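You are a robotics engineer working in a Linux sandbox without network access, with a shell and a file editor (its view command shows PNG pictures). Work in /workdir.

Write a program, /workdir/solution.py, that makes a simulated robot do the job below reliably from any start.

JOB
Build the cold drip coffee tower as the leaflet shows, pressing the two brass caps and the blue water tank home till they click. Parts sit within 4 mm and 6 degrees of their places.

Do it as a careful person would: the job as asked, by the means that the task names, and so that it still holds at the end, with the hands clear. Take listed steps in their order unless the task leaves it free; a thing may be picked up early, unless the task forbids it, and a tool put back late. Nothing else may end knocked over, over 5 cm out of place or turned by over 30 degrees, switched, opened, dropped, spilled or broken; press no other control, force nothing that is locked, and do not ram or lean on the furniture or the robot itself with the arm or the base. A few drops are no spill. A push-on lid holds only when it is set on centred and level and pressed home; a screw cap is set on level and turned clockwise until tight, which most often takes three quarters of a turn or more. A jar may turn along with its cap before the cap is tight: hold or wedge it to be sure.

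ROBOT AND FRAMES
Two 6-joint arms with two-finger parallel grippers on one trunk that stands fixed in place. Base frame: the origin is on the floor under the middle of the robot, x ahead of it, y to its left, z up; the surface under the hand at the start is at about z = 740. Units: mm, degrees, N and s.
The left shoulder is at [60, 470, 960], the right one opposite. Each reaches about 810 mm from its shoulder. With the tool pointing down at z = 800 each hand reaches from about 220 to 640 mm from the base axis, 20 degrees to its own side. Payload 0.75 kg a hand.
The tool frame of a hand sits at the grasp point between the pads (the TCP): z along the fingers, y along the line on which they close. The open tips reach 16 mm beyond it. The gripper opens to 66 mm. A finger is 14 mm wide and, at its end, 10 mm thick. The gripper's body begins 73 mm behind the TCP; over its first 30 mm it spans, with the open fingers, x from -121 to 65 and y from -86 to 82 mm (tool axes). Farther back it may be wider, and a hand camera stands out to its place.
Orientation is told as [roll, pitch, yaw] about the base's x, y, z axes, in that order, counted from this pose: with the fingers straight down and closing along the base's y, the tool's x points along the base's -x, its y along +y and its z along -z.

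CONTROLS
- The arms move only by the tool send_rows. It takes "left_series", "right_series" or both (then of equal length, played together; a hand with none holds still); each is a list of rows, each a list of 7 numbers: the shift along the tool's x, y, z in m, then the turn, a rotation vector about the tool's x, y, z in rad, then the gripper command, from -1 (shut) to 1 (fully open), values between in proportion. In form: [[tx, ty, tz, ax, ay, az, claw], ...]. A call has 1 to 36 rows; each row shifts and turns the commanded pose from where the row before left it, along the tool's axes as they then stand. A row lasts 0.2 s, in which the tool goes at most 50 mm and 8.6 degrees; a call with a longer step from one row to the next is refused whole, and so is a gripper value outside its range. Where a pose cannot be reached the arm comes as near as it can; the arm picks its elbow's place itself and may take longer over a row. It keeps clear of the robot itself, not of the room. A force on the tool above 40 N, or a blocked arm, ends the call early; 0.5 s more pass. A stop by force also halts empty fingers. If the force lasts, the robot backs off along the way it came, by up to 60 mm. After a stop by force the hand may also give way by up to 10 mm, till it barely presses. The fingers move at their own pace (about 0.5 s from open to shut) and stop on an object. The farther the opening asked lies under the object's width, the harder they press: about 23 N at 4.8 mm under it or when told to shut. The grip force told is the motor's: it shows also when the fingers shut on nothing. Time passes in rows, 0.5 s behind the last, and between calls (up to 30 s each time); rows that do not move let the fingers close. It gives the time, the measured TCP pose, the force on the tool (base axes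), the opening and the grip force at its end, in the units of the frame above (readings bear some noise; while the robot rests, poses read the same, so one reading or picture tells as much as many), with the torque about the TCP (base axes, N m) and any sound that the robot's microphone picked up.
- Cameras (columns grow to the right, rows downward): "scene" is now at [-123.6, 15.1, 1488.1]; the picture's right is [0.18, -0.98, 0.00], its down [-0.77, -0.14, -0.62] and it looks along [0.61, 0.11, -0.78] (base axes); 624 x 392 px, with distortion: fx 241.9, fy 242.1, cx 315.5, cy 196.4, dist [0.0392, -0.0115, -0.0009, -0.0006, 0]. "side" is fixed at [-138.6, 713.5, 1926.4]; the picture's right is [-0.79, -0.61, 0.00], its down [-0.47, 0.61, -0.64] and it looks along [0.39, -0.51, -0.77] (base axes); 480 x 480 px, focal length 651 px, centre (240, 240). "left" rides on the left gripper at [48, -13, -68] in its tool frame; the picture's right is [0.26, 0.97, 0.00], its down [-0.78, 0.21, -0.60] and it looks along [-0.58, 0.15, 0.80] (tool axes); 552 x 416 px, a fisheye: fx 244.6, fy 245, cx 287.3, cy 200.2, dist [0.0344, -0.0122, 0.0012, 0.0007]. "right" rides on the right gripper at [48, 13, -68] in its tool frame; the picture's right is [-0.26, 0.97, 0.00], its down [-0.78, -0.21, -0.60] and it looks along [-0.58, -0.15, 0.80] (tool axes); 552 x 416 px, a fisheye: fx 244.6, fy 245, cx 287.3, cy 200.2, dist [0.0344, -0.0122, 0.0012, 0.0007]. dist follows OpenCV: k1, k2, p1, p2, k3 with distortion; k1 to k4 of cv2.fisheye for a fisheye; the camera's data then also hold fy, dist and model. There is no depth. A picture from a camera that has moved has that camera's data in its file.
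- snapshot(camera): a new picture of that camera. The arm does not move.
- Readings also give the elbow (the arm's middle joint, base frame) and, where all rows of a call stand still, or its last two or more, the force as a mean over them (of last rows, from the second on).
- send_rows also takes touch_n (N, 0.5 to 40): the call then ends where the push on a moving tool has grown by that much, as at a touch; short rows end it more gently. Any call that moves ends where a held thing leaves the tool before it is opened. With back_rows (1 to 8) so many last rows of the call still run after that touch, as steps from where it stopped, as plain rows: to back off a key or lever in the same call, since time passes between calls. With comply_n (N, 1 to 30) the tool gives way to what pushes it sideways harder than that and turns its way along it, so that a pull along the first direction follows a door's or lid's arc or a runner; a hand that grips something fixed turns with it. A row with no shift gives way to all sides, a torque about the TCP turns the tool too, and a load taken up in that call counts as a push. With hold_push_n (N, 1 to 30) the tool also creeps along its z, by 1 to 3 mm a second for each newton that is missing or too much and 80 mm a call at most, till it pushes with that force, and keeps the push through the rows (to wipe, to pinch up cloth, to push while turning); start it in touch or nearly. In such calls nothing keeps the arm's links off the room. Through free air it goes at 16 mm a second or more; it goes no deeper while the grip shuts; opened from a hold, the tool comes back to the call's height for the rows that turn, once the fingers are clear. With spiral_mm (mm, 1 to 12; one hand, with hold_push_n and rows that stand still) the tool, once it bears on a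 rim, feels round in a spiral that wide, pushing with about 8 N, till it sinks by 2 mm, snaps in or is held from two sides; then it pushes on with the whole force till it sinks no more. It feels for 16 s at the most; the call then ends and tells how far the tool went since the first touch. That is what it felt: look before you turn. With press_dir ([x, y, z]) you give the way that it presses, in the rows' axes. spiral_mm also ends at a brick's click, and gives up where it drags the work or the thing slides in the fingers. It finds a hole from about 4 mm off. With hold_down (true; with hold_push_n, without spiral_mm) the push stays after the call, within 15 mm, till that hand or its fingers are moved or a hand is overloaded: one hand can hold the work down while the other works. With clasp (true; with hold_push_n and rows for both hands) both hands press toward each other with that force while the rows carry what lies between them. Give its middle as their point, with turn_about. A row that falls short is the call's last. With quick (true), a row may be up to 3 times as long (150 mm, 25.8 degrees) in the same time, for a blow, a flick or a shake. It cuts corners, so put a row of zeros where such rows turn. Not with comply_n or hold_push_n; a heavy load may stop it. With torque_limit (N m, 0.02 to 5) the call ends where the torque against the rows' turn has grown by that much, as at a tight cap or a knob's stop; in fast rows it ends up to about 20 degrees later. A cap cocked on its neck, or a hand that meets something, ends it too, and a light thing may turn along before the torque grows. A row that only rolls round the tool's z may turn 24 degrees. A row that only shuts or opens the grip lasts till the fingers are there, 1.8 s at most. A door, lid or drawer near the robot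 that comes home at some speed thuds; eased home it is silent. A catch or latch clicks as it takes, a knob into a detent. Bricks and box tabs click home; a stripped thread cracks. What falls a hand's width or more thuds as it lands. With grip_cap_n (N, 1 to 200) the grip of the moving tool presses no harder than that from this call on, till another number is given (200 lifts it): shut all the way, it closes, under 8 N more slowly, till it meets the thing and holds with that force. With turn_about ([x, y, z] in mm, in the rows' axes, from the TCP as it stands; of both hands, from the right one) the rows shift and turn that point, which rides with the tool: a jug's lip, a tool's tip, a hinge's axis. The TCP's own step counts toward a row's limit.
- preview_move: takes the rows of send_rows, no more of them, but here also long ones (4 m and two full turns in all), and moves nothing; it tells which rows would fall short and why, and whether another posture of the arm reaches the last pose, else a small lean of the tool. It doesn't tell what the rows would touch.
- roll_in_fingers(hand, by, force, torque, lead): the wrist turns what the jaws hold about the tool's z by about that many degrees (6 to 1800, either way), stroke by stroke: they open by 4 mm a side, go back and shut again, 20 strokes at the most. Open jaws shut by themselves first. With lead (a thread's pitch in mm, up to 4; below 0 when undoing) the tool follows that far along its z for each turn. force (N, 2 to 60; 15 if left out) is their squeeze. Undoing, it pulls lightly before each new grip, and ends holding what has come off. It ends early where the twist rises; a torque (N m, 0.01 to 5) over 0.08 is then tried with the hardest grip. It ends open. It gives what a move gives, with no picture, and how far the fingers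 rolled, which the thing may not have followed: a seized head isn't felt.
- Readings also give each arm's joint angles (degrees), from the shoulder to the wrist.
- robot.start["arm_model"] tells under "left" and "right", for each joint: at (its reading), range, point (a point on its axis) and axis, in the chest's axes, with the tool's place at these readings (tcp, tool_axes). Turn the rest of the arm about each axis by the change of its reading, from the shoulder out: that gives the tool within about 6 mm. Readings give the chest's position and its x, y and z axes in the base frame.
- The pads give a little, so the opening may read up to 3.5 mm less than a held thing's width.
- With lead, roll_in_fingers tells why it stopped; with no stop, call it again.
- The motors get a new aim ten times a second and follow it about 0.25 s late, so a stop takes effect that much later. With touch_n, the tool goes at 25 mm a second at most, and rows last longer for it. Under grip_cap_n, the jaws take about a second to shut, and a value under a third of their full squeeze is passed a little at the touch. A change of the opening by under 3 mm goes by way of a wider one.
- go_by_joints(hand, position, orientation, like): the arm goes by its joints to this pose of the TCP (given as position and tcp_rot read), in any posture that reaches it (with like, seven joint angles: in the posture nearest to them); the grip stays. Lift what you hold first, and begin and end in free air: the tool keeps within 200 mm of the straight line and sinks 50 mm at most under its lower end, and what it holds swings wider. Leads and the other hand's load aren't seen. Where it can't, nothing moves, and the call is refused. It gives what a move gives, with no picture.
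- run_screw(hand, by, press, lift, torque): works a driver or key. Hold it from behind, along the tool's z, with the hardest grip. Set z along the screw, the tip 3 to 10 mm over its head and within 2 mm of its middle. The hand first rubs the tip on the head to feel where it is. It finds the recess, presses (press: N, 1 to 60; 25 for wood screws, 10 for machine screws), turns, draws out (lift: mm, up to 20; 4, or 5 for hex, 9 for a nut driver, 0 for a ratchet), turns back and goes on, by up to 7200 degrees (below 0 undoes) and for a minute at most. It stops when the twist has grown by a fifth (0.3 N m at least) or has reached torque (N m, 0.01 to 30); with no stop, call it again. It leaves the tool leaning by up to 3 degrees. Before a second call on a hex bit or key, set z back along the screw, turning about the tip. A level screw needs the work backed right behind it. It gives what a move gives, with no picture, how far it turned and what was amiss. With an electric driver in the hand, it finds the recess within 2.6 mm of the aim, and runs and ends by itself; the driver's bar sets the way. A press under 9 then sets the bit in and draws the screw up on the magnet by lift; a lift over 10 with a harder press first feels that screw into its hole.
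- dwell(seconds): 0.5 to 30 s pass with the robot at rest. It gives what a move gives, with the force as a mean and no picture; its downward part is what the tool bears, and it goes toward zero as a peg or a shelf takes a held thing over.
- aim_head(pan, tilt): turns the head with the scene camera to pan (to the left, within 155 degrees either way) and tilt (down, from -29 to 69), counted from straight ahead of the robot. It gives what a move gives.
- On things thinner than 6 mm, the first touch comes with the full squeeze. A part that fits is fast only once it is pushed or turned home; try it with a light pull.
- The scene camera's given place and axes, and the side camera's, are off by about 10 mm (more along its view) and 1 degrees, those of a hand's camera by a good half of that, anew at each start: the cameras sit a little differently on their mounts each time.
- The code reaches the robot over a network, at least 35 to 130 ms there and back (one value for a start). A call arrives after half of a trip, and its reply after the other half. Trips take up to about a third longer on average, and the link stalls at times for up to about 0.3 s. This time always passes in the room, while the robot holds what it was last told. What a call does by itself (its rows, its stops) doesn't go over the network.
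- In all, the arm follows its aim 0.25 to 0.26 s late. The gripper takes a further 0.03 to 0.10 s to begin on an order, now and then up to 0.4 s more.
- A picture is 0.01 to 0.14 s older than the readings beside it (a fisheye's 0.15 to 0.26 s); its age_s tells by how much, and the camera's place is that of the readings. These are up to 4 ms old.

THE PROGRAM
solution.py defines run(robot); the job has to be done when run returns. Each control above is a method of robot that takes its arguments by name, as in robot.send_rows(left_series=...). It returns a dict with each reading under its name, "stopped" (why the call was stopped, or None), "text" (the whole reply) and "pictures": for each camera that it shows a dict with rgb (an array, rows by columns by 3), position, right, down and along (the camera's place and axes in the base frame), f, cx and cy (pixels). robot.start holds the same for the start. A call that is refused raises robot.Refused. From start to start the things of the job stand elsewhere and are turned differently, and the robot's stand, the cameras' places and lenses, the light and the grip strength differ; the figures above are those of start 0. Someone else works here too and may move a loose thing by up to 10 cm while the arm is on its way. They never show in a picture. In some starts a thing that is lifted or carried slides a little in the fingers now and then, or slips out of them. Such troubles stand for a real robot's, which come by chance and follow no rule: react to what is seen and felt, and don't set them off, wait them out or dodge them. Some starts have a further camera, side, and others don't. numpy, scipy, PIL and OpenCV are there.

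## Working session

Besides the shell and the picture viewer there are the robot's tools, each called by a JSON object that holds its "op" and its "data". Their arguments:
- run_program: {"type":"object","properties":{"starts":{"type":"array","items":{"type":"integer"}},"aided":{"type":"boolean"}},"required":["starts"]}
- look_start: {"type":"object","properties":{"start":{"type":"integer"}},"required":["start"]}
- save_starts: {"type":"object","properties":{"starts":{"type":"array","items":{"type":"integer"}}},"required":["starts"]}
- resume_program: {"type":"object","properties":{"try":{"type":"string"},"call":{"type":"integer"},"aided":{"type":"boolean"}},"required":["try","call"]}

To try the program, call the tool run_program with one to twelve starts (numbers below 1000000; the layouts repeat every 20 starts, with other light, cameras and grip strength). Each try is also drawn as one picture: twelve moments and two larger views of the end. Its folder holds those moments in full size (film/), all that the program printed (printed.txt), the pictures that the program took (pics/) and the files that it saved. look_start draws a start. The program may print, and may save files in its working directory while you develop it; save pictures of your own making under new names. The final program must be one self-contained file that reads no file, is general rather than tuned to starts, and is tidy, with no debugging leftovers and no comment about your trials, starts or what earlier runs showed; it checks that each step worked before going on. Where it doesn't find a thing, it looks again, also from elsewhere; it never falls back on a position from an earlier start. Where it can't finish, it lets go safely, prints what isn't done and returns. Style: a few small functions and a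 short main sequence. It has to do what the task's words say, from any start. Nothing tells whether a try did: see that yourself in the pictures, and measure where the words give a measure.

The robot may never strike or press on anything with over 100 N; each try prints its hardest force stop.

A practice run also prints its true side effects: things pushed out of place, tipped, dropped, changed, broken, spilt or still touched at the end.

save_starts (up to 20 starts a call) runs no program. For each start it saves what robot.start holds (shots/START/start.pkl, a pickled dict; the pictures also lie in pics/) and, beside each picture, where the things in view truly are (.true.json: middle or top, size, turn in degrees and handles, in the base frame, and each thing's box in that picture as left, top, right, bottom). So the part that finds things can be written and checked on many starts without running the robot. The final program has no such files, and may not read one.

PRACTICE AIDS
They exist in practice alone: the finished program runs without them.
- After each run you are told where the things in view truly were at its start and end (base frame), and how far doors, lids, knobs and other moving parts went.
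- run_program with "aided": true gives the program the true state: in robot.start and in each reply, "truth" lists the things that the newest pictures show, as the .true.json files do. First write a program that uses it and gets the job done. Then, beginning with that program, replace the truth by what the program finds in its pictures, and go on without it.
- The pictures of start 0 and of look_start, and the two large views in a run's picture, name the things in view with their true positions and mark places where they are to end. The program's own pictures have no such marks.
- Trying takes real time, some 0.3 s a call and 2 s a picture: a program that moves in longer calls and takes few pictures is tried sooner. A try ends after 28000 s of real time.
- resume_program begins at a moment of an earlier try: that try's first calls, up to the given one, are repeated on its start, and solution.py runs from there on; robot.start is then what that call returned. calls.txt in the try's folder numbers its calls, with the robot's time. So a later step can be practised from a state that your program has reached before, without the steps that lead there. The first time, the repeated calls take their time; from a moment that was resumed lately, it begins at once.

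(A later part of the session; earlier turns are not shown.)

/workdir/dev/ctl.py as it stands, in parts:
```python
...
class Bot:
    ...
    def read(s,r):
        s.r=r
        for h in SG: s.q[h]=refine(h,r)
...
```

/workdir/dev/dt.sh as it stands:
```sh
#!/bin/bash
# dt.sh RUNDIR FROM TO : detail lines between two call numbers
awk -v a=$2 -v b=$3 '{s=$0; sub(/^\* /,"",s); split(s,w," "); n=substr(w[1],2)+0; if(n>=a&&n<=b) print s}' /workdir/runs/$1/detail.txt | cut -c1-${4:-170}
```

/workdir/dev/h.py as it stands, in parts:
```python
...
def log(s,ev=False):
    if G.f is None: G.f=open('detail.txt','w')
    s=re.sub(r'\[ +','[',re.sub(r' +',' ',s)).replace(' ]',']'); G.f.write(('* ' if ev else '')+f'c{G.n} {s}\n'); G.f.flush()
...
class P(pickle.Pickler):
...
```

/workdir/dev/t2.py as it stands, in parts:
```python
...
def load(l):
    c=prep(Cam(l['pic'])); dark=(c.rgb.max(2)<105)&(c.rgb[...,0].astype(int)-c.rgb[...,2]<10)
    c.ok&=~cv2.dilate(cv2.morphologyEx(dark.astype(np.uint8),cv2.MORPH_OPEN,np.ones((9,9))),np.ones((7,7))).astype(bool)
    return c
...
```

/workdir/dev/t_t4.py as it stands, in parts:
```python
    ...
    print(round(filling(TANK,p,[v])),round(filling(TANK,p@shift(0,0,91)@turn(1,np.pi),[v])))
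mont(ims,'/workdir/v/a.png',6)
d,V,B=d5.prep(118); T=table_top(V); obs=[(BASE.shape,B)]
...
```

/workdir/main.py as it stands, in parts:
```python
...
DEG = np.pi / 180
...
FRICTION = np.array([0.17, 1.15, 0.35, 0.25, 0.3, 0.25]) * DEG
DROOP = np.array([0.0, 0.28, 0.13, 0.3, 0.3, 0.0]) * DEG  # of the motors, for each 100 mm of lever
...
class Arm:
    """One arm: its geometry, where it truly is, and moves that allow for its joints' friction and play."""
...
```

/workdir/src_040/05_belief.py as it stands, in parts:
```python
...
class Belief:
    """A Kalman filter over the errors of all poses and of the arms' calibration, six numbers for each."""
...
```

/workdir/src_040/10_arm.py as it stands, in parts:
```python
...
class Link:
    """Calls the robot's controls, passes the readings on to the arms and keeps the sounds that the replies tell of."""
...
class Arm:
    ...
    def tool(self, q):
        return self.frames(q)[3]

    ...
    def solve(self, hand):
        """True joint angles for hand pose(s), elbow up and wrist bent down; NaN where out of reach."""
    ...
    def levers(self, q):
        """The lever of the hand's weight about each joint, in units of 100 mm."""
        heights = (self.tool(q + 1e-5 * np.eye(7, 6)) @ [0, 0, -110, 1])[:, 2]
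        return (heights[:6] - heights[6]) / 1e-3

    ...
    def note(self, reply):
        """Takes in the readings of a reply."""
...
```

```bash
cd /workdir; grep -h '==' runs/040_start294/detail.txt | tr '\n' ';' | cut -c1-700; echo; dev/dt.sh 040_start294 380 1000 150 | grep -v "line_up l\|change_view l" | head -75
```

```text
c40 == beaker t65.9 cpu37;c78 == dark post t155.2 cpu42;c105 == dark post t206.6 cpu46;c131 == dark shelf t257.1 cpu49;c203 == funnel t397.6 cpu56;c252 == filter t511.2 cpu62;c280 == dish t561.6 cpu65;c308 == pale post t608.3 cpu67;c333 == pale post t653.0 cpu69;c360 == pale shelf t704.4 cpu71;c618 == cap t1076.0 cpu80;c665 == cap t1146.5 cpu84;c760 == nozzle t1269.7 cpu87;c843 == tank t1379.4 cpu91;c1060 == lid t1665.9 cpu99;

c380 L162 change_view r j0.7/0.2 pale shelf 0.80/435 d1.0/0.2 e[3.4 4.7 -1.] lean 3.8/8 foot 244 off [-1.6 -1.8 47.4] mis 2.5 op 55.3 F[-9. -10. -5.]
c384 L164 change_view r j0.1/0.0 pale shelf 0.82/432 d0.2/0.3 e[4. 4.7 0.5] lean 4.7/8 foot 243 off [-2.6 -2.7 47.8] mis 4.4 op 55.3 F[-4. -4. -2.]
c404 L166 line_up r j0.2/0.1 pale shelf 0.83/434 d0.2/0.2 e[5.1 4.1 0.2] lean 1.9/5 foot 222 off [1. -0.4 23.7] mis 1.3 op 55.4 F[-1. -0. -2.]
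c420 L168 line_up r j0.1/0.0 pale shelf 0.85/433 d0.2/0.2 e[4.3 3.7 -0.1] lean 2.4/5 foot 227 off [1.4 -1.2 29.3] mis 1.8 op 55.4 F[-9. -11. -5.]
c440 L170 line_up r j0.1/0.0 pale shelf 0.85/434 d0.1/0.2 e[5.2 3.7 0.5] lean 2.7/5 foot 226 off [2.9 -1.4 28.9] mis 3.3 op 55.4 F[-5. -6. -5.]
c456 L172 line_up r j0.2/0.0 pale shelf 0.85/434 d0.2/0.2 e[5.1 3.9 0.7] lean 2.4/4 foot 224 off [3. -1.5 27.2] mis 3.5 op 55.4 F[4. 7. 2.]
c459 L174 enter r j0.3/0.1 pale shelf 0.85/435 d0.4/0.1 e[4.8 4. 2.8] lean 1.0/2 foot 209 off [2.7 -0.4 13.3] mis 2.8 op 55.4 F[-11. -13. -4.]
c461 L175 seat r j1.7/0.2 pale shelf 0.86/448 d1.4/3.6 e[3.6 3.9 2.5] lean 3.2/4 foot 200 off [3.1 -1. 7.1] mis 5.7 op 55.4 F[-10. -11. 5.]
c464 L176 work_in r j0.5/0.1 pale shelf 0.86/456 d0.5/0.4 e[4.3 2.8 -0.4] lean 3.1/4 foot 205 off [5.3 -0.2 9.1] mis 7.6 op 55.4 F[-2. -2. -0.]
c465 L177 work_in l j0.5/0.3 pale shelf 0.80/281 d0.7/0.2 e[4.4 2.6 -1.1] lean 3.2/4 foot 205 off [5.9 -0. 8.4] mis 8.2
c479 L178 seat r j0.2/0.0 pale shelf 0.85/429 d0.4/0.7 e[4.3 3.4 1.1] lean 4.2/4 foot 200 off [2.1 -0.2 6.6] mis 5.7 op 55.4 F[8. 11. 16.]
c482 L179 work_in r j0.5/0.1 pale shelf 0.85/421 d0.4/1.9 e[3.9 3.5 -0.8] lean 2.4/4 foot 205 off [3.7 3.4 6.7] mis 6.9 op 55.4 F[12. 15. 5.]
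c483 L180 work_in l j0.2/0.1 pale shelf 0.82/177 d1.5/1.4 e[4. 3. 0.7] lean 2.4/4 foot 205 off [3.5 3.5 8.2] mis 6.8
c497 L181 seat r j0.4/0.1 pale shelf 0.85/410 d0.7/3.3 e[4.6 3.2 1.5] lean 4.0/5 foot 199 off [2.9 -1.3 7.] mis 6.8 op 54.7 F[1. -0. 13.]
c502 L182 change_view r j0.3/0.1 pale shelf 0.85/432 d0.4/0.3 e[4.2 3.2 0.2] lean 6.7/8 foot 231 off [2.7 0.7 38.8] mis 6.3 op 54.7 F[4. 6. -1.]
c522 L184 line_up r j0.1/0.0 pale shelf 0.84/433 d0.1/0.1 e[5. 4. 0.5] lean 2.1/3 foot 229 off [1.8 -0.1 30.] mis 1.9 op 54.7 F[7. 8. 3.]
c536 L186 line_up r j0.2/0.1 pale shelf 0.85/436 d0.3/0.1 e[6. 3.3 0.2] lean 2.8/4 foot 226 off [2.3 -2.5 27.6] mis 4.0 op 54.7 F[-6. -8. -5.]
c554 L188 line_up r j0.3/0.0 pale shelf 0.83/425 d1.2/0.3 e[4.9 4.1 1.5] lean 2.4/4 foot 217 off [3. -1.5 21.] mis 4.2 op 54.7 F[-0. -0. -2.]
c574 L190 line_up r j0.3/0.0 pale shelf 0.84/425 d0.2/0.1 e[5.7 3.6 0.2] lean 2.2/4 foot 227 off [3.1 0.3 29.7] mis 3.2 op 54.7 F[0. -1. -1.]
c577 L192 enter r j0.3/0.1 pale shelf 0.87/426 d0.4/0.1 e[6.5 3.5 3.2] lean 1.0/2 foot 211 off [2.4 0.1 14.7] mis 2.4 op 54.7 F[-10. -11. -3.]
c579 L193 seat r j1.3/0.1 pale shelf 0.88/384 d1.4/0.6 e[5.3 2.8 1.2] lean 0.1/1 foot 201 off [2.8 -0.1 1.7] mis 2.8 op 54.7 F[-8. -9. 1.]
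c581 PRINT pale shelf: the way is out of reach
c582 take pale shelf left cost 0.2 at [425.8 -25.2 941.] lean 1 hand tilt 27/28
c586 L194 come_over l j1.9/0.1 pale shelf 0.88/315 d2.1/0.5 e[5.3 2.5 0.2] lean 0.1/0 foot 201 rel [14.1 2.8 34.2] [0.1 -1. -0.1]
c588 L195 come_over l j0.1/0.0 pale shelf 0.90/309 d0.5/0.2 e[5.7 2.6 0.4] lean 0.1/0 foot 201 rel [19.1 -0.9 34.5] [-0. -0.1 0.1]
c590 L196 come_over l j0.0/0.0 pale shelf 0.88/310 d0.1/0.0 e[5.8 2.5 0.4] lean 0.1/0 foot 201 rel [18.7 0.3 33.8] [0.1 0.1 -0.3]
c592 L197 grip l j2.9/0.1 pale shelf 0.80/418 d0.7/0.5 e[6. 2. 0.] lean 0.5/0 foot 201 rel [1.1 -3.3 0.9] [0.6 0.2 -0.1]
c595 L198 take l j0.7/0.2 pale shelf 0.86/416 d1.4/0.4 e[6.7 2.1 -3.6] lean 0.6/1 foot 238 rel [0.6 0.2 0.1] [0.9 0.1 0.] op 55.4 F[0. 2. -6.]
c599 L200 change_view r j3.0/0.3 pale shelf 0.76/222 d1.2/0.2 e[5.9 2.7 0.3] lean 2.8/3 foot 241 off [1.5 -0.4 44.9] mis 1.7
c603 L202 change_view r j3.3/0.4 pale shelf 0.82/209 d0.7/0.0 e[6.8 2.4 0.9] lean 2.9/3 foot 240 off [1.3 -1.7 44.5] mis 2.3
c609 L204 line_up r j0.7/0.1 pale shelf 0.79/154 d1.2/0.6 e[6.1 2.1 1.7] lean 2.3/2 foot 225 off [0.4 0.2 28.2] mis 0.5
c611 L205 enter l j0.2/0.0 pale shelf 0.87/412 d0.1/0.2 e[6.3 2.5 1.3] lean 1.1/1 foot 212 off [-0.8 -0.2 13.7] mis 0.9 op 55.4 F[-2. 2. 2.]
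c613 L206 seat l j0.6/0.2 pale shelf 0.84/395 d0.6/0.3 e[6.6 2.7 0.4] lean 0.1/0 foot 201 off [-0.3 0. 0.9] mis 0.5 op 55.4 F[-8. 13. 1.]
c617 L207 check l j0.6/0.0 pale shelf 0.89/309 d1.5/0.3 e[5.4 3.3 -1.] lean 0.4/0 foot 201 off [-0.4 0.4 -0.5] mis 1.1
c618 L208 check r j0.5/0.1 pale shelf 0.76/262 d0.6/0.0 e[5.3 3.7 -0.6] lean 0.4/0 foot 201 off [-0.1 0.1 -0.1] mis 0.5
c618 == cap t1076.0 cpu80
c618 take cap right cost 7.3 at [343. -212.6 740.2] lean 0 hand tilt 11/11
c622 L209 come_over r j1.3/0.2 cap 0.89/148 d0.5/0.0 e[7.2 2. 0.2] lean 0.0/0 foot 0 rel [6.9 1. 34.2] [0.7 0.6 0.1] op 43.9 F[1. 2. 3.]
c624 L210 come_over r j0.2/0.0 cap 0.89/151 d0.1/0.0 e[7.3 1.9 0.1] lean 0.0/0 foot 0 rel [8.6 -3.2 34.] [0.6 0. 0.3] op 43.9 F[2. 2. 3.]
c626 L211 come_over r j0.1/0.0 cap 0.88/151 d0.1/0.0 e[7.3 2. 0.1] lean 0.0/0 foot 0 rel [7.5 -2.1 33.8] [0.4 0.2 -0.] op 43.9 F[2. 2. 3.]
c628 L212 come_over r j0.3/0.0 cap 0.89/150 d0.2/0.0 e[7.2 1.8 0.1] lean 0.0/0 foot 0 rel [6.6 -2.6 32.8] [0.1 -0.2 0.] op 43.9 F[1. 1. 3.]
c630 L213 come_over r j0.1/0.0 cap 0.89/150 d0.0/0.0 e[7.2 1.8 0.1] lean 0.0/0 foot 0 rel [6.3 -0.4 33.8] [0. -0.1 0.1] op 43.9 F[-0. 0. 3.]
c632 L214 grip r j0.6/0.0 cap 0.88/205 d0.1/0.0 e[7.3 1.7 0.1] lean 0.0/0 foot 0 rel [0.9 0.2 -1.3] [0.1 0.1 0.1] op 43.9 F[0. 2. 3.]
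c635 L215 take r j1.3/0.2 cap 0.80/164 d1.3/0.2 e[6. 1.7 -2.4] lean 0.1/1 foot 36 rel [0.1 -0.1 -2.5] [0.1 -0.1 0.1] op 21.1 F[0. 1. -6.]
c638 L216 change_view r j3.4/0.2 cap 0.78/169 d3.7/0.2 e[5.8 3.4 0.5] lean 3.2/3 foot 251 off [5.1 0.5 41.7] mis 5.1 op 21.1 F[-7. -11. -4.]
c654 L218 line_up r j0.8/0.0 cap 0.76/173 d0.7/0.1 e[6.3 2.9 1.1] lean 1.5/1 foot 231 off [0.2 -0.1 22.1] mis 0.2 op 21.1 F[-2. -4. -2.]
c657 L220 enter r j0.9/0.2 cap 0.74/179 d0.7/0.1 e[5. 2.2 3.3] lean 0.2/1 foot 214 off [0.2 -2.9 7.3] mis 2.9 op 21.1 F[2. 3. 3.]
c659 TEXT heard: snap
c660 L221 seat r j0.4/0.1 cap 0.74/175 d0.5/0.1 e[6.1 2.8 3.3] lean 0.3/1 foot 210 off [-0.1 -1.7 3.3] mis 1.7 op 21.1 F[0. 1. 10.]
c664 L222 check r j0.7/0.1 cap 0.78/120 d2.1/0.2 e[6.2 2.8 0.1] lean 0.6/0 foot 210 off [-0.6 -0.3 0.1] mis 0.7 op 43.8 F[-10. -16. -6.]
c665 L223 check l j0.3/0.1 cap 0.52/54 d1.0/0.1 e[6. 2.4 1.] lean 0.6/0 foot 210 off [-0.4 -0.5 1.] mis 0.6
c665 == cap t1146.5 cpu84
c665 take cap right cost 8.0 at [296.8 -186.2 739.8] lean 0 hand tilt 14/14
c668 L224 come_over r j0.8/0.3 cap 0.88/153 d0.7/0.0 e[7.4 1.5 -0.2] lean 0.0/0 foot 0 rel [11. -4.5 30.3] [0.4 0.5 0.2] op 43.8 F[1. 2. 4.]
c670 L225 come_over r j0.1/0.0 cap 0.88/150 d0.0/0.0 e[7.5 1.5 -0.2] lean 0.0/0 foot 0 rel [8.2 -1.6 32.6] [0.4 0.2 0.1] op 43.8 F[0. 1. 3.]
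c672 L226 come_over r j0.1/0.0 cap 0.89/150 d0.1/0.0 e[7.5 1.4 -0.2] lean 0.0/0 foot 0 rel [8.5 -0.5 33.4] [0.1 0.1 -0.2] op 43.8 F[1. 1. 3.]
c674 L227 grip r j0.8/0.1 cap 0.89/196 d0.1/0.0 e[7.6 1.3 -0.2] lean 0.0/0 foot 0 rel [-0.4 0.7 0.5] [-0.1 -0.1 -0.2] op 43.8 F[1. -0. 4.]
c677 L228 take r j2.1/0.2 cap 0.81/148 d3.0/0.1 e[5.5 1.2 -0.6] lean 0.3/0 foot 35 rel [-0.7 -0.1 -0.2] [-0.1 0.2 -0.1] op 20.3 F[0. -1. -7.]
c680 L229 change_view r j3.2/0.2 cap 0.78/158 d3.5/0.1 e[6.1 2.6 1.1] lean 3.4/3 foot 247 off [1.2 -2.5 38.2] mis 2.8 op 20.3 F[-11. -9. -5.]
c700 L231 line_up r j1.1/0.2 cap 0.72/148 d1.3/0.1 e[8.3 3. 0.3] lean 0.8/1 foot 229 off [-0.5 0.2 20.3] mis 0.5 op 20.3 F[-7. -7. -3.]
c716 L233 line_up r j0.8/0.1 cap 0.75/159 d0.7/0.0 e[6. 2.4 1.7] lean 1.3/2 foot 225 off [-3.9 -0.4 16.8] mis 3.9 op 20.3 F[7. 8. 3.]
c736 L235 line_up r j0.7/0.1 cap 0.72/155 d0.8/0.1 e[6.5 2.3 1.7] lean 2.0/2 foot 231 off [-0.1 1.6 22.7] mis 1.6 op 20.3 F[5. 4. 4.]
c750 L237 line_up r j0.2/0.0 cap 0.77/153 d0.2/0.1 e[6.4 2. 1.2] lean 1.5/1 foot 230 off [-1.2 0.2 21.2] mis 1.2 op 20.3 F[4. 3. 2.]
c753 L239 enter r j1.0/0.1 cap 0.68/160 d0.8/0.3 e[6.7 2.1 2.1] lean 0.2/1 foot 211 off [-2.3 0. 4.1] mis 2.3 op 20.3 F[-11. -11. -3.]
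c754 TEXT heard: snap
c755 L240 seat r j0.4/0.0 cap 0.68/155 d0.4/0.2 e[6.3 2.7 2.] lean 0.5/0 foot 211 off [-1.6 0.7 3.] mis 1.8 op 20.3 F[-6. -8. 1.]
c759 L241 check r j0.3/0.0 cap 0.81/119 d2.1/0.2 e[7.5 3. 0.] lean 1.1/0 foot 210 off [-0.4 1.1 0.1] mis 1.6 op 43.9 F[-12. -10. -4.]
c760 L242 check l j0.1/0.0 cap 0.53/46 d0.6/0.1 e[7.2 2.8 0.6] lean 1.1/0 foot 210 off [-0.7 0.9 0.6] mis 1.6
c760 == nozzle t1269.7 cpu87
c760 take nozzle right cost 4.3 at [560.1 -195.1 740.2] lean 0 hand tilt 14/14
c763 L243 come_over r j1.4/0.0 nozzle 0.86/178 d0.5/0.0 e[7.2 3.4 0.2] lean 0.0/0 foot 0 rel [8.1 -3.5 28.3] [0.1 0.1 0.5] op 57.7 F[-1. 0. 3.]
c765 L244 come_over r j0.3/0.0 nozzle 0.86/175 d0.2/0.0 e[7. 3.4 0.2] lean 0.0/0 foot 0 rel [8.6 -1.8 29.7] [0.1 0.4 0.1] op 57.7 F[2. 2. 3.]
c767 L245 come_over r j0.3/0.0 nozzle 0.83/177 d0.3/0.0 e[6.9 3.6 0.2] lean 0.0/0 foot 0 rel [7.2 -0.5 27.9] [-0.1 -0.1 -0.1] op 57.7 F[-3. -1. 3.]
c769 L246 grip r j0.6/0.0 nozzle 0.88/223 d0.1/0.0 e[6.8 3.6 0.2] lean 0.0/0 foot 0 rel [-0.3 0.8 1.1] [0. -0. -0.1] op 57.7 F[1. 1. 4.]
c772 L247 take r j0.4/0.0 nozzle 0.86/201 d1.0/0.2 e[4.5 3.2 -3.1] lean 0.2/0 foot 31 rel [-0.4 0. -0.1] [0.1 -0.3 -0.1] op 34.5 F[-1. -0. -5.]
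```

```bash
cd /workdir/dev; export OPENBLAS_NUM_THREADS=1; cat rd.py | head -20; cat t_d.py | head -30; ./dt.sh 040_start294 843 1060 150 | grep -v "line_up l\|change_view l\|come_over" | head -40
```

```text
"nt.py RUN lookFrom lookTo hand: readings between looks"
import pickle,numpy as np,sys,glob
np.set_printoptions(precision=1,suppress=True,linewidth=200)
E=pickle.load(open(sorted(glob.glob(f'/workdir/runs/{sys.argv[1]}*'))[-1]+'/events.pkl','rb'))['ev']
a,b,h=int(sys.argv[2]),int(sys.argv[3]),sys.argv[4]; cur=-1
for e in E:
    if e[0]=='look':
        cur=e[3]
        if a<=cur<=b: print('look',cur,e[1])
    if e[0]=='note' and a<=cur<b and e[1]==h:
        r=e[2]; print(np.array(r[h+'_position']),np.array(r[h+'_tcp_rot']),'op',r[h+'_opening'],'F',np.array(r[h+'_force']),'grip',e[5],e[3].astype(int))
import pickle,sys,numpy as np
np.set_printoptions(precision=1,suppress=True,linewidth=200)
L=pickle.load(open(f'/workdir/runs/{sys.argv[1]}/log.pkl','rb')); D=np.pi/180; p=None; n=0
for i,l in enumerate(L):
    if l['h']!=sys.argv[2]: continue
    if p is not None and l['fn'] in('enter',) and int(sys.argv[3])<=l['n']<=int(sys.argv[4]):
        print(l['n'],'w',l['ways'].astype(int),'dcmd',((l['command']-p['command'])/D)[1],'dread',(l['read']-p['read'])/D,'lead0',(p['command']-p['read'])[:5]/D,'lead1',(l['command']-l['read'])[:5]/D); q=l['q']
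    p=l
print(q/D)
c843 L261 check l j0.4/0.1 nozzle 0.69/78 d0.5/0.1 e[5.8 2.6 -0.3] lean 1.6/0 foot 192 off [1.4 -0.6 0.7] mis 2.4
c843 == tank t1379.4 cpu91
c843 take tank right cost 0.9 at [318.2 -372.6 740.3] lean 0 hand tilt 23/23
c851 L264 grip r j1.0/0.1 tank 0.75/659 d0.4/0.0 e[6.2 0.8 0.3] lean 0.0/0 foot 0 rel [0.4 -2.2 -0.9] [-0.4 0.1 -0.3]
c854 L265 take r j0.0/0.0 tank 0.71/660 d1.4/0.5 e[5.3 -0.4 -1.7] lean 0.9/2 foot 50 rel [-0.6 0. -0.8] [-0.3 -0.2 -0.3] op 57.7 F[-0. 1. -8.]
c858 L266 change_view r j1.0/0.1 tank 0.73/668 d1.1/0.1 e[6.1 2.8 0.3] lean 4.0/4 foot 257 off [-0.9 -1.8 45.4] mis 2.0 op 57.7 F[-4. -5. -2.]
c878 L268 line_up r j2.1/0.1 tank 0.77/666 d2.0/0.0 e[6.3 1.2 1.1] lean 1.8/2 foot 234 off [-1.5 -2.4 20.1] mis 2.9 op 57.7 F[-6. -7. -6.]
c896 L270 line_up r j1.6/0.1 tank 0.76/664 d1.7/0.1 e[7.6 1.3 -0.4] lean 1.8/2 foot 236 off [-2.5 -1.2 21.6] mis 2.9 op 57.4 F[-1. -1. -2.]
c916 L272 line_up r j0.6/0.0 tank 0.76/667 d0.6/0.0 e[6.5 1.9 0.6] lean 1.7/2 foot 234 off [-2.1 -2.2 20.6] mis 3.1 op 57.4 F[1. 1. 0.]
c934 L274 line_up r j0.1/0.0 tank 0.76/659 d0.1/0.0 e[6.5 2.3 0.2] lean 2.0/2 foot 235 off [-3.7 -1.4 21.2] mis 4.4 op 57.4 F[-7. -8. -5.]
c937 L276 enter r j1.0/0.1 tank 0.76/658 d0.9/0.1 e[5.9 1. 2.5] lean 1.9/2 foot 224 off [-4.9 0. 12.5] mis 5.5 op 57.4 F[-4. -6. 2.]
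c940 L277 change_view r j0.9/0.0 tank 0.73/663 d0.9/0.0 e[6.1 2.3 0.6] lean 3.0/3 foot 243 off [-3.4 -1.1 29.5] mis 4.1 op 57.4 F[8. 9. 2.]
c960 L279 line_up r j0.3/0.0 tank 0.72/662 d0.3/0.0 e[6.7 2.6 -0.2] lean 2.2/2 foot 234 off [-2.6 0.5 20.7] mis 2.6 op 57.4 F[3. 3. -0.]
c978 L281 line_up r j0.4/0.0 tank 0.74/659 d0.4/0.1 e[6.8 1.7 0.4] lean 1.7/2 foot 233 off [-1.7 -1. 19.4] mis 2.0 op 57.4 F[-0. -3. -2.]
c998 L283 line_up r j1.0/0.1 tank 0.74/667 d1.1/0.1 e[6.7 0.1 0.2] lean 1.8/2 foot 232 off [-1.4 -2.2 18.2] mis 2.6 op 57.4 F[0. -1. -1.]
c1018 L285 line_up r j0.7/0.0 tank 0.73/661 d0.8/0.1 e[6.3 1.8 -0.2] lean 2.3/2 foot 232 off [-4.9 0.4 18.7] mis 5.0 op 57.4 F[-1. -0. -2.]
c1021 L287 enter r j0.7/0.1 tank 0.72/663 d0.6/0.2 e[6.6 1.7 2.5] lean 2.2/2 foot 224 off [-6.6 1.8 12.4] mis 7.4 op 57.4 F[-3. -2. 1.]
c1025 L288 change_view r j0.6/0.0 tank 0.73/665 d0.6/0.1 e[6.4 2.2 0.6] lean 4.1/4 foot 246 off [-6.5 1.7 33.3] mis 7.1 op 57.4 F[5. 6. 1.]
c1045 L290 line_up r j0.6/0.0 tank 0.74/661 d0.6/0.0 e[5.6 1.2 -0.2] lean 1.7/2 foot 234 off [-2.1 -0.5 19.8] mis 2.2 op 57.4 F[-4. -4. -3.]
c1049 L292 line_up r j0.6/0.0 tank 0.73/663 d0.6/0.0 e[6. 3. 0.1] lean 1.9/2 foot 234 off [-0. -0.4 20.2] mis 0.4 op 57.3 F[7. 8. 2.]
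c1052 L294 enter r j0.8/0.1 tank 0.76/667 d0.7/0.0 e[6.4 2.6 2.4] lean 0.9/1 foot 220 off [-0. -0.8 8.4] mis 0.8 op 57.1 F[-4. -4. -2.]
c1054 TEXT heard: snap
c1055 L295 seat r j0.9/0.0 tank 0.78/664 d0.9/0.0 e[6.4 2. 1.1] lean 0.5/1 foot 214 off [0.2 -0. 1.1] mis 0.2 op 57.1 F[-6. -7. 4.]
c1059 L296 check r j0.6/0.1 tank 0.70/457 d0.9/0.2 e[5.7 2.8 -0.1] lean 0.9/0 foot 215 off [-1. -0.5 -0.1] mis 1.3
c1060 L297 check l j0.1/0.0 tank 0.63/318 d0.5/0.3 e[5.5 2.7 0.3] lean 1.1/0 foot 215 off [-1.1 -0.8 0.3] mis 1.7
c1060 == lid t1665.9 cpu99
c1060 take lid left cost 2.4 at [654.1 251.5 739.4] lean 0 hand tilt 35/35
```

```bash
cd /workdir/dev; export OPENBLAS_NUM_THREADS=1; cat > t_n.py <<'EOF'
"t_n.py RUN lookFrom lookTo hand: command and reading changes, call by call"
import pickle,numpy as np,sys,glob
np.set_printoptions(precision=2,suppress=True,linewidth=200,sign=' ',floatmode='fixed')
E=pickle.load(open(sorted(glob.glob(f'/workdir/runs/{sys.argv[1]}*'))[-1]+'/events.pkl','rb'))['ev']
a,b,h=int(sys.argv[2]),int(sys.argv[3]),sys.argv[4]; cur=-1; D=np.pi/180; s=1 if h=='right' else -1; sg=np.array([s,1,1,s,1,s]); p=None
for e in E:
    if e[0]=='look':
        cur=e[3]
        if a<=cur<=b: print('look',cur,e[1])
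    if e[0]=='note' and e[1]==h:
        r=e[2]; q=np.array(r[h+'_joint angles'])[[0,1,3,4,5,6]]*sg; c=e[4]/D; P=np.array(r[h+'_position'])
        if a<=cur<b and p is not None: print('dc',c-p[1],'dq',np.round(q-p[0],1),'lead',c-q,'dP',P-p[2]); last=q
        p=q,c,P
print(last)
EOF
python3 t_n.py 040_start294 267 270 right
```

```text
look 267 left
dc [ 0.08  2.15  0.98 -0.45 -0.15  0.19] dq [ 0.10  2.10  0.30 -0.80  0.20  0.50] lead [ 0.15 -0.63 -0.27 -0.54  0.11  0.27] dP [  2.50  -0.10 -23.00]
dc [-0.19 -0.88 -0.16  0.55 -0.20 -0.25] dq [ 0.00  0.00  0.20  0.60 -0.10 -0.50] lead [-0.04 -1.51 -0.63 -0.59  0.00  0.52] dP [-1.60  1.30 -0.60]
dc [ 0.21  1.12 -0.01 -0.52  0.13  0.19] dq [-0.20 -0.20  0.20 -0.50 -0.40  0.40] lead [ 0.37 -0.18 -0.84 -0.60  0.53  0.31] dP [ 2.40 -1.90  0.20]
dc [-0.35 -1.30  0.43  0.60 -0.61 -0.27] dq [ 0.00  0.10  0.00  0.60  0.00 -0.40] lead [ 0.02 -1.58 -0.40 -0.60 -0.07  0.44] dP [-1.50  1.00 -0.30]
dc [ 0.44  1.55 -0.68 -0.61  0.77  0.24] dq [ 0.20  0.60 -1.10 -0.50  1.00  0.30] lead [ 0.26 -0.63  0.02 -0.71 -0.30  0.38] dP [ 0.70  1.00 -0.70]
dc [-0.27 -0.85 -0.43  0.70  0.19 -0.38] dq [ 0.00  0.00  0.10  0.50 -0.10 -0.40] lead [-0.01 -1.49 -0.51 -0.51 -0.01  0.41] dP [-1.40  1.40 -0.40]
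dc [ 0.00  0.00  0.00 -0.73 -0.18  0.00] dq [ 0.00  0.00  0.30 -0.70 -0.40 -0.10] lead [-0.01 -1.49 -0.81 -0.54  0.21  0.51] dP [ 1.80 -1.70 -1.30]
dc [ 0.00  0.00  0.00  0.54 -0.26  0.00] dq [ 0.00  0.00  0.00  0.60 -0.10  0.00] lead [-0.01 -1.49 -0.81 -0.60  0.05  0.51] dP [-1.00  1.60  0.10]
dc [ 0.00  0.00  0.00 -0.40 -0.01  0.00] dq [ 0.00  0.00  0.00 -0.40 -0.20  0.00] lead [-0.01 -1.49 -0.81 -0.60  0.24  0.51] dP [ 1.20 -0.30  0.00]
dc [ 0.00  0.00  0.00  0.60 -0.31  0.00] dq [ 0.00  0.00  0.10  0.30 -0.40  0.00] lead [-0.01 -1.49 -0.91 -0.30  0.33  0.51] dP [-0.10  1.60 -0.10]
dc [ 0.00  0.00  0.00 -0.66  0.25  0.00] dq [ 0.00  0.00  0.10 -0.30  0.60  0.00] lead [-0.01 -1.49 -1.01 -0.65 -0.02  0.51] dP [-0.30 -2.80 -0.70]
dc [ 0.00  0.00  0.00  0.64 -0.06  0.00] dq [ 0.00  0.00 -0.10  0.30 -0.20  0.00] lead [-0.01 -1.49 -0.91 -0.31  0.12  0.51] dP [-0.40  1.70  0.60]
dc [ 0.00  0.00  0.00 -0.64  0.00  0.00] dq [ 0.00  0.00  0.00 -0.10 -0.10  0.00] lead [-0.01 -1.49 -0.91 -0.85  0.22  0.51] dP [ 0.50 -0.10  0.40]
dc [ 0.00  0.00  0.00  0.85  0.00  0.00] dq [ 0.00  0.00 -0.10  0.70  0.10  0.10] lead [-0.01 -1.49 -0.81 -0.71  0.12  0.41] dP [-1.60  1.20  0.10]
dc [ 0.00  0.00  0.00 -0.87  0.05  0.00] dq [ 0.00  0.00  0.00 -0.90 -0.10 -0.20] lead [-0.01 -1.49 -0.81 -0.68  0.27  0.61] dP [ 2.70 -1.80  0.50]
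dc [ 0.00  0.00  0.00  0.65 -0.36  0.00] dq [ 0.00  0.00  0.10  0.30 -0.60  0.00] lead [-0.01 -1.49 -0.91 -0.33  0.51  0.61] dP [-0.10  2.10  0.10]
dc [ 0.00  0.00  0.00 -0.64  0.37  0.00] dq [ 0.00  0.00 -0.10 -0.20  0.90  0.00] lead [-0.01 -1.49 -0.81 -0.77 -0.02  0.61] dP [-0.80 -2.40 -0.60]
dc [ 0.00  0.00  0.00  0.77 -0.07  0.00] dq [ 0.00  0.00 -0.10  0.70 -0.10  0.00] lead [-0.01 -1.49 -0.71 -0.69  0.01  0.61] dP [-1.50  1.70  0.60]
look 268 right
look 269 left
dc [ 0.33 -1.69 -0.11 -1.01  0.55  0.53] dq [ 0.00 -0.50 -0.20 -1.00  0.50  0.70] lead [ 0.31 -2.67 -0.62 -0.70  0.06  0.44] dP [ 1.40 -3.00  5.90]
dc [-0.34  1.14  0.19  0.69 -0.15 -0.40] dq [ 0.00  0.00  0.00  0.70 -0.10 -0.60] lead [-0.03 -1.53 -0.43 -0.71  0.01  0.63] dP [-1.60  1.70 -0.20]
dc [ 0.38 -0.90 -0.40 -0.67  0.13  0.44] dq [-0.10  0.80 -1.00 -0.50  0.60  0.40] lead [ 0.45 -3.23  0.17 -0.88 -0.46  0.67] dP [ 3.40 -0.40 -1.60]
dc [-0.49  1.67 -0.60  0.85  0.39 -0.67] dq [ 0.00 -0.10  0.30  0.60 -0.10 -0.50] lead [-0.04 -1.46 -0.73 -0.63  0.03  0.50] dP [-1.70  1.10 -1.20]
dc [ 0.00  0.00  0.00 -0.38 -0.36  0.00] dq [-0.20  0.00  0.00 -0.50 -0.60 -0.20] lead [ 0.16 -1.46 -0.73 -0.51  0.27  0.70] dP [ 3.40 -0.70  0.80]
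dc [ 0.00  0.00  0.00  0.53 -0.37  0.00] dq [ 0.00  0.00 -0.10  0.70  0.00  0.00] lead [ 0.16 -1.46 -0.63 -0.67 -0.10  0.70] dP [-1.50  1.50  0.60]
dc [ 0.00  0.00  0.00  0.00  0.66  0.00] dq [ 0.00  0.00  0.00  0.10  0.70  0.00] lead [ 0.16 -1.46 -0.63 -0.77 -0.13  0.70] dP [-1.70 -1.30 -1.10]
dc [ 0.00  0.00  0.00  0.00  0.05  0.00] dq [ 0.00  0.00  0.00  0.00  0.00  0.00] lead [ 0.16 -1.46 -0.63 -0.77 -0.09  0.70] dP [ 0.00  0.00  0.00]
dc [ 0.00  0.00  0.00 -0.01 -0.12  0.00] dq [ 0.00  0.00  0.60 -0.30 -0.80  0.00] lead [ 0.16 -1.46 -1.23 -0.48  0.59  0.70] dP [ 1.00  0.00 -2.60]
dc [ 0.00  0.00  0.00  0.48 -0.66  0.00] dq [ 0.00  0.00  0.00  0.50 -0.10  0.00] lead [ 0.16 -1.46 -1.23 -0.50  0.02  0.70] dP [-0.70  1.30  0.40]
dc [ 0.00  0.00  0.00 -0.40  0.37  0.00] dq [ 0.00  0.00 -0.30 -0.30  0.40  0.00] lead [ 0.16 -1.46 -0.93 -0.60 -0.01  0.70] dP [ 0.30 -1.00  0.70]
dc [ 0.00  0.00  0.00  0.60 -0.08  0.00] dq [ 0.00  0.00  0.00  0.30 -0.40  0.00] lead [ 0.16 -1.46 -0.93 -0.31  0.31  0.70] dP [-0.10  1.70  0.80]
dc [ 0.00  0.00  0.00 -0.64  0.23  0.00] dq [ 0.00  0.00  0.00 -0.40  0.30  0.00] lead [ 0.16 -1.46 -0.93 -0.54  0.24  0.70] dP [ 0.50 -1.70 -0.30]
dc [ 0.00  0.00  0.00  0.54 -0.31  0.00] dq [ 0.00  0.00  0.00  0.60  0.00  0.00] lead [ 0.16 -1.46 -0.93 -0.60 -0.08  0.70] dP [-1.70  1.40  0.10]
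dc [ 0.00  0.00  0.00 -0.53  0.39  0.00] dq [ 0.00  0.00  0.00 -0.40  0.40  0.00] lead [ 0.16 -1.46 -0.93 -0.73 -0.09  0.70] dP [ 0.40 -1.90 -0.50]
dc [ 0.00  0.00  0.00  0.71  0.02  0.00] dq [ 0.00  0.00  0.00  0.50 -0.30  0.00] lead [ 0.16 -1.46 -0.93 -0.52  0.23  0.70] dP [-0.90  1.90  0.70]
look 270 right
[50.00 28.30 58.40  0.80 71.30 -3.70]
```

```bash
cd /workdir/dev; export OPENBLAS_NUM_THREADS=1; cat > t_g.py <<'EOF'
"fit the lead model on logged moves"
import h,pickle,glob,sys
from h import *
np.set_printoptions(precision=2,suppress=True,linewidth=200)
def load(pat):
    R=[]
    for k,d in enumerate(sorted(glob.glob(f'/workdir/runs/{pat}*'))):
        E=pickle.load(open(d+'/events.pkl','rb'))
        class Rb: start=E['start']
        arms={n:Arm(Link(Rb),n,Belief()) for n in('left','right')}; last={}
        for e in E['ev']:
            if e[0]!='note': continue
            a=arms[e[1]]; a.note(e[2]); p=last.get(e[1]); last[e[1]]=(a.read.copy(),e[4].copy())
            if p is None or not e[4].any() or np.allclose(p[1],e[4]): continue
            R.append(dict(k=k,h=e[1],q=a.read.copy(),c=e[4],w=e[3],dq=a.read-p[0],dc=e[4]-p[1],grip=e[5],op=a.opening,arm=a))
    return R
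if __name__=='__main__':
    R=load(sys.argv[1]); pickle.dump([{k:v for k,v in r.items() if k!='arm'} for r in R],open('/tmp/lead.pkl','wb'))
    def lev(a,q):
        T=a.tool(q+1e-5*np.eye(7,6))[:,2,:]; return (T[:6]-T[6])/1e-5   # d(z of x,y,z axes, origin)/dq
    for hn in('left','right'):
        S=[r for r in R if r['h']==hn and norm(r['dq'])>5*DEG and r['grip']>0]; print(hn,len(S))
        L=np.array([lev(r['arm'],r['q']) for r in S]); Y=np.array([r['c']-r['q'] for r in S])/DEG; W=np.array([r['w'] for r in S]); K=np.array([r['k'] for r in S]); Q=np.array([r['q'] for r in S]); DQ=np.array([r['dq'] for r in S])
        for j in range(6):
            old=(L[:,j,3]-110*L[:,j,2])/100
            X=np.c_[W[:,j],np.ones(len(S)),old,L[:,j,0],L[:,j,1],L[:,j,2]]
            ok=(np.abs(DQ[:,j])>2*DEG)&(np.abs(Y[:,j])<6)
            c=np.linalg.lstsq(X[ok].T@X[ok]+1e-2*np.eye(6),X[ok].T@Y[ok,j],rcond=None)[0]; res=Y[:,j]-X@c; r0=Y[:,j]-old*DROOP[j]/DEG-W[:,j]*FRICTION[j]/DEG
            per=np.array([np.linalg.lstsq(np.c_[W[ok&(K==k),j],np.ones((ok&(K==k)).sum())],res[ok&(K==k)],rcond=None)[0] for k in np.unique(K)])
            print(j,ok.sum(),'F,const,lever,x,y,z',c,'rms old %.2f new %.2f'%(np.sqrt((r0[ok]**2).mean()),res[ok].std()),'per-start sd F,const',per.std(0))
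EOF
python3 t_g.py 040
```

```text
left 582
0 382 F,const,lever,x,y,z [ 0.27 -0.08  0.    0.    0.    0.  ] rms old 0.77 new 0.76 per-start sd F,const [0.11 0.1 ]
1 502 F,const,lever,x,y,z [ 1.12  0.41  0.35 -0.01  0.04 -0.03] rms old 0.59 new 0.57 per-start sd F,const [0.12 0.06]
2 474 F,const,lever,x,y,z [ 0.52  0.54  0.19 -0.22  0.05  0.03] rms old 0.85 new 0.81 per-start sd F,const [0.1 0.2]
3 366 F,const,lever,x,y,z [ 0.26  0.12  0.34 -0.2  -0.09  0.38] rms old 0.57 new 0.54 per-start sd F,const [0.14 0.13]
4 540 F,const,lever,x,y,z [ 0.36 -0.17  0.15  0.07 -0.2   0.17] rms old 0.80 new 0.78 per-start sd F,const [0.07 0.18]
5 412 F,const,lever,x,y,z [ 0.41 -0.11  0.   -0.35  0.06  0.  ] rms old 0.72 new 0.70 per-start sd F,const [0.14 0.12]
right 533
0 363 F,const,lever,x,y,z [0.17 0.04 0.   0.   0.   0.  ] rms old 0.47 new 0.47 per-start sd F,const [0.07 0.05]
1 457 F,const,lever,x,y,z [ 1.02  0.2   0.3  -0.    0.09  0.13] rms old 0.68 new 0.66 per-start sd F,const [0.13 0.12]
2 444 F,const,lever,x,y,z [ 0.46  0.26  0.23  0.07 -0.17 -0.22] rms old 0.63 new 0.61 per-start sd F,const [0.11 0.1 ]
3 286 F,const,lever,x,y,z [ 0.28 -0.15  0.21 -0.43  0.24  0.23] rms old 0.58 new 0.55 per-start sd F,const [0.08 0.2 ]
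4 514 F,const,lever,x,y,z [ 0.32 -0.15  0.13  0.05  0.08  0.15] rms old 0.59 new 0.58 per-start sd F,const [0.02 0.12]
5 348 F,const,lever,x,y,z [ 0.36  0.01  0.   -1.95 -0.06  0.  ] rms old 0.72 new 0.69 per-start sd F,const [0.13 0.22]
```

```bash
cd /workdir/dev; export OPENBLAS_NUM_THREADS=1; cat > t_g2.py <<'EOF'
import h,pickle,glob,sys
from h import *
np.set_printoptions(precision=2,suppress=True,linewidth=200)
R=pickle.load(open('/tmp/lead.pkl','rb')); E=pickle.load(open('/workdir/runs/040_start278/events.pkl','rb'))
class Rb: start=E['start']
arms={n:Arm(Link(Rb),n,Belief()) for n in('left','right')}
def lev(a,q):
    T=a.tool(q+1e-5*np.eye(7,6))[:,2,:]; return (T[:6]-T[6])/1e-5
def rob(X,y,s=.25):
    w=np.ones(len(y))
    for _ in range(20):
        c=np.linalg.solve((X.T*w)@X+1e-2*np.eye(X.shape[1]),(X.T*w)@y); w=1/(1+((y-X@c)/s)**2)
    return c
mad=lambda r:1.48*np.median(np.abs(r))
for hn in('left','right'):
    S=[r for r in R if r['h']==hn and norm(r['dq'])>1*DEG and r['grip']>0 and np.abs(r['c']-r['q']).max()<4.5*DEG]; print(hn,len(S))
    L=np.array([lev(arms[hn],r['q']) for r in S]); Y=np.array([r['c']-r['q'] for r in S])/DEG; W=np.array([r['w'] for r in S]); K=np.array([r['k'] for r in S]); Q=np.array([r['q'] for r in S]); DQ=np.array([r['dq'] for r in S])
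    for j in range(6):
        old=(L[:,j,3]-110*L[:,j,2])/100
        X=np.c_[W[:,j],np.ones(len(S)),old,L[:,j,0],L[:,j,1]]
        ok=(np.abs(DQ[:,j])>.5*DEG)
        c=rob(X[ok],Y[ok,j]); res=Y[:,j]-X@c; r0=Y[:,j]-old*DROOP[j]/DEG-W[:,j]*FRICTION[j]/DEG
        per=np.array([rob(np.c_[W[ok&(K==k),j],np.ones((ok&(K==k)).sum())],res[ok&(K==k)]) for k in np.unique(K)])
        print(j,ok.sum(),'F,const,lever,x,y',c,'mad old %.2f new %.2f'%(mad(r0[ok]),mad(res[ok])),'per-start sd F,const',per.std(0),'left %.2f'%mad((res-W[:,j]*per[K,0]-per[K,1])[ok]))
EOF
python3 t_g2.py
```

```text
left 625
0 388 F,const,lever,x,y [ 0.18 -0.01  0.    0.    0.  ] mad old 0.13 new 0.13 per-start sd F,const [0.04 0.05] left 0.12
1 565 F,const,lever,x,y [ 1.08  0.22  0.34  0.11 -0.07] mad old 0.33 new 0.31 per-start sd F,const [0.09 0.09] left 0.27
2 581 F,const,lever,x,y [ 0.42  0.04  0.09 -0.08 -0.04] mad old 0.34 new 0.31 per-start sd F,const [0.06 0.11] left 0.26
3 518 F,const,lever,x,y [ 0.13 -0.01  0.59 -0.22  0.04] mad old 0.31 new 0.26 per-start sd F,const [0.03 0.07] left 0.24
4 592 F,const,lever,x,y [ 0.27 -0.06  0.37  0.05 -0.01] mad old 0.27 new 0.27 per-start sd F,const [0.04 0.1 ] left 0.26
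5 542 F,const,lever,x,y [ 0.2  -0.08  0.   -0.27  0.16] mad old 0.37 new 0.33 per-start sd F,const [0.05 0.05] left 0.33
right 596
0 384 F,const,lever,x,y [0.18 0.01 0.   0.   0.  ] mad old 0.13 new 0.13 per-start sd F,const [0.03 0.04] left 0.13
1 528 F,const,lever,x,y [ 0.97 -0.08  0.28  0.14  0.07] mad old 0.35 new 0.29 per-start sd F,const [0.11 0.11] left 0.24
2 546 F,const,lever,x,y [ 0.45 -0.27  0.01  0.01 -0.05] mad old 0.31 new 0.26 per-start sd F,const [0.07 0.08] left 0.25
3 414 F,const,lever,x,y [ 0.15 -0.04  0.68 -0.16  0.03] mad old 0.28 new 0.24 per-start sd F,const [0.04 0.11] left 0.23
4 571 F,const,lever,x,y [ 0.26 -0.07  0.43  0.01  0.05] mad old 0.29 new 0.27 per-start sd F,const [0.04 0.08] left 0.23
5 482 F,const,lever,x,y [ 0.18  0.03  0.   -1.02 -0.05] mad old 0.32 new 0.30 per-start sd F,const [0.03 0.12] left 0.27
```

```bash
cd /workdir/dev; export OPENBLAS_NUM_THREADS=1; cat > t_g3.py <<'EOF'
import h,pickle,glob,sys
from h import *
np.set_printoptions(precision=3,suppress=True,linewidth=200)
R=pickle.load(open('/tmp/lead.pkl','rb')); E=pickle.load(open('/workdir/runs/040_start278/events.pkl','rb'))
class Rb: start=E['start']
a=Arm(Link(Rb),'left',Belief())
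mad=lambda r:1.48*np.median(np.abs(r))
for r in R: r['lev']=a.levers(r['q'])
D2=np.array([0,.3,.1,.6,.4,0]); F2=np.array([.18,1.05,.43,.14,.26,.19])
# residual correlation between successive calls at nearly the same posture
for j in range(6):
    same,opp,far=[],[],[]
    for key in {(r['k'],r['h']) for r in R}:
        p=None
        for r in R:
            if (r['k'],r['h'])!=key or np.abs(r['c']-r['q']).max()>4.5*DEG: continue
            if abs(r['dq'][j])<.3*DEG or np.sign(r['dq'][j])!=r['w'][j]: continue
            res=(r['c']-r['q'])[j]/DEG-D2[j]*r['lev'][j]-F2[j]*r['w'][j]
            if p is not None:
                d=abs(r['q'][j]-p[1])/DEG
                (far if d>6 else same if p[2]==r['w'][j] and d<1.5 else opp if d<1.5 else []).append((p[0],res))
            p=res,r['q'][j],r['w'][j]
    def st(x):
        x=np.clip(np.array(x),-1,1); return f'n{len(x)} sd {x[:,1].std():.2f} corr {np.corrcoef(x.T)[0,1]:.2f}'
    print(j,'same',st(same),'| opp',st(opp),'| far',st(far))
import matplotlib; matplotlib.use('Agg'); import matplotlib.pyplot as plt
fig,ax=plt.subplots(6,2,figsize=(16,12))
for c,key in enumerate([(9,'right'),(5,'right')]):
  for j in range(6):
    S=[r for r in R if (r['k'],r['h'])==key and abs(r['dq'][j])>.3*DEG and np.sign(r['dq'][j])==r['w'][j]]
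    ax[j,c].scatter([r['q'][j]/DEG for r in S],[(r['c']-r['q'])[j]/DEG-D2[j]*r['lev'][j]-F2[j]*r['w'][j] for r in S],c=['r' if r['w'][j]>0 else 'b' for r in S],s=8); ax[j,c].set_ylim(-1.2,1.2); ax[j,c].grid()
plt.tight_layout(); plt.savefig('/workdir/v/a.png',dpi=80)
EOF
python3 t_g3.py
```

```text
0 same n37 sd 0.20 corr -0.03 | opp n31 sd 0.12 corr 0.22 | far n629 sd 0.20 corr 0.05
1 same n350 sd 0.34 corr 0.54 | opp n71 sd 0.38 corr -0.35 | far n791 sd 0.32 corr 0.01
2 same n405 sd 0.49 corr 0.62 | opp n137 sd 0.35 corr 0.17 | far n840 sd 0.36 corr 0.23
3 same n504 sd 0.42 corr 0.79 | opp n181 sd 0.24 corr 0.17 | far n595 sd 0.40 corr 0.14
4 same n359 sd 0.46 corr 0.65 | opp n58 sd 0.38 corr 0.60 | far n928 sd 0.33 corr 0.22
5 same n294 sd 0.40 corr 0.53 | opp n177 sd 0.27 corr 0.34 | far n694 sd 0.42 corr 0.12Traceback (most recent call last):
  File "/workdir/dev/t_g3.py", line 26, in <module>
    import matplotlib; matplotlib.use('Agg'); import matplotlib.pyplot as plt
    ^^^^^^^^^^^^^^^^^
ModuleNotFoundError: No module named 'matplotlib'
```

```bash
cd /workdir/dev; export OPENBLAS_NUM_THREADS=1; cat > t_g4.py <<'EOF'
import h,pickle,glob,sys
from h import *
np.set_printoptions(precision=2,suppress=True,linewidth=200)
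R=pickle.load(open('/tmp/lead.pkl','rb')); E=pickle.load(open('/workdir/runs/040_start278/events.pkl','rb'))
class Rb: start=E['start']
a=Arm(Link(Rb),'left',Belief())
for r in R: r['lev']=a.levers(r['q'])
D2=np.array([0,.3,.1,.6,.4,0]); F2=np.array([.18,1.05,.43,.14,.26,.19])
for j in range(6):
    per=np.exp(np.linspace(np.log(1.5),np.log(200),400)); P=np.zeros(400); n=0
    for key in {(r['k'],r['h']) for r in R}:
        S=[r for r in R if (r['k'],r['h'])==key and abs(r['dq'][j])>1.5*DEG and np.sign(r['dq'][j])==r['w'][j] and np.abs(r['c']-r['q']).max()<4.5*DEG]
        if len(S)<25: continue
        q=np.array([r['q'][j]/DEG for r in S]); y=np.clip([(r['c']-r['q'])[j]/DEG-D2[j]*r['lev'][j]-F2[j]*r['w'][j] for r in S],-1,1); y-=y.mean()
        p=np.abs(np.exp(2j*np.pi*q[None]/per[:,None])@y)**2/(y@y); P+=p; n+=1
    P/=n; i=np.argsort(-P)[:4]; print(j,n,per[i],P[i],np.median(P))
# held versus empty, small steps
for j in range(6):
    out=[]
    for name,f in (('empty',lambda r:r['grip']>0),('held',lambda r:r['grip']==0)):
        for big in(1,0):
            S=[r for r in R if f(r) and (abs(r['dq'][j])>1.5*DEG)==big and abs(r['dq'][j])>.3*DEG and np.sign(r['dq'][j])==r['w'][j] and np.abs(r['c']-r['q']).max()<4.5*DEG]
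            y=np.clip([(r['c']-r['q'])[j]/DEG-D2[j]*r['lev'][j]-F2[j]*r['w'][j] for r in S],-1,1); w=np.array([r['w'][j] for r in S])
            out.append(f'{name}{big} n{len(S)} m{y.mean():.2f} F{(y*w).mean():.2f} sd{y.std():.2f}')
    print(j,' | '.join(out))
EOF
python3 t_g4.py
```

```text
0 20 [5.11 5.05 5.18 2.28] [2.35 2.21 2.2  2.19] 1.3610054744479272
1 20 [116.6  115.18 118.04 113.78] [4.95 4.95 4.95 4.94] 2.078487899665821
2 20 [145.4  143.63 147.19 141.88] [1.91 1.91 1.91 1.91] 1.135336058661748
3 18 [200.   197.56 195.15 192.78] [2.7  2.7  2.69 2.69] 1.3685898304762865
4 20 [ 2.14  1.8   1.78 52.55] [1.78 1.77 1.73 1.67] 1.075478330299655
5 20 [200.   197.56 195.15 192.78] [2.22 2.2  2.18 2.16] 1.3141597784437244
0 empty1 n603 m-0.00 F0.02 sd0.20 | empty0 n100 m0.01 F-0.06 sd0.10 | held1 n73 m0.01 F0.02 sd0.20 | held0 n16 m-0.05 F-0.05 sd0.13
1 empty1 n903 m0.14 F-0.00 sd0.33 | empty0 n102 m0.02 F0.11 sd0.30 | held1 n335 m-0.08 F0.20 sd0.33 | held0 n390 m0.20 F0.26 sd0.35
2 empty1 n863 m0.01 F0.04 sd0.36 | empty0 n190 m-0.03 F-0.14 sd0.31 | held1 n257 m0.02 F-0.05 sd0.44 | held0 n442 m-0.14 F-0.18 sd0.49
3 empty1 n638 m0.01 F0.10 sd0.37 | empty0 n306 m0.00 F-0.04 sd0.31 | held1 n162 m-0.03 F0.01 sd0.38 | held0 n463 m-0.26 F-0.23 sd0.40
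4 empty1 n972 m-0.05 F0.02 sd0.31 | empty0 n87 m-0.01 F-0.07 sd0.36 | held1 n493 m-0.04 F-0.05 sd0.33 | held0 n369 m0.22 F-0.22 sd0.46
5 empty1 n712 m-0.01 F0.10 sd0.41 | empty0 n294 m0.03 F-0.03 sd0.34 | held1 n205 m0.02 F0.04 sd0.38 | held0 n267 m0.09 F-0.12 sd0.36
```

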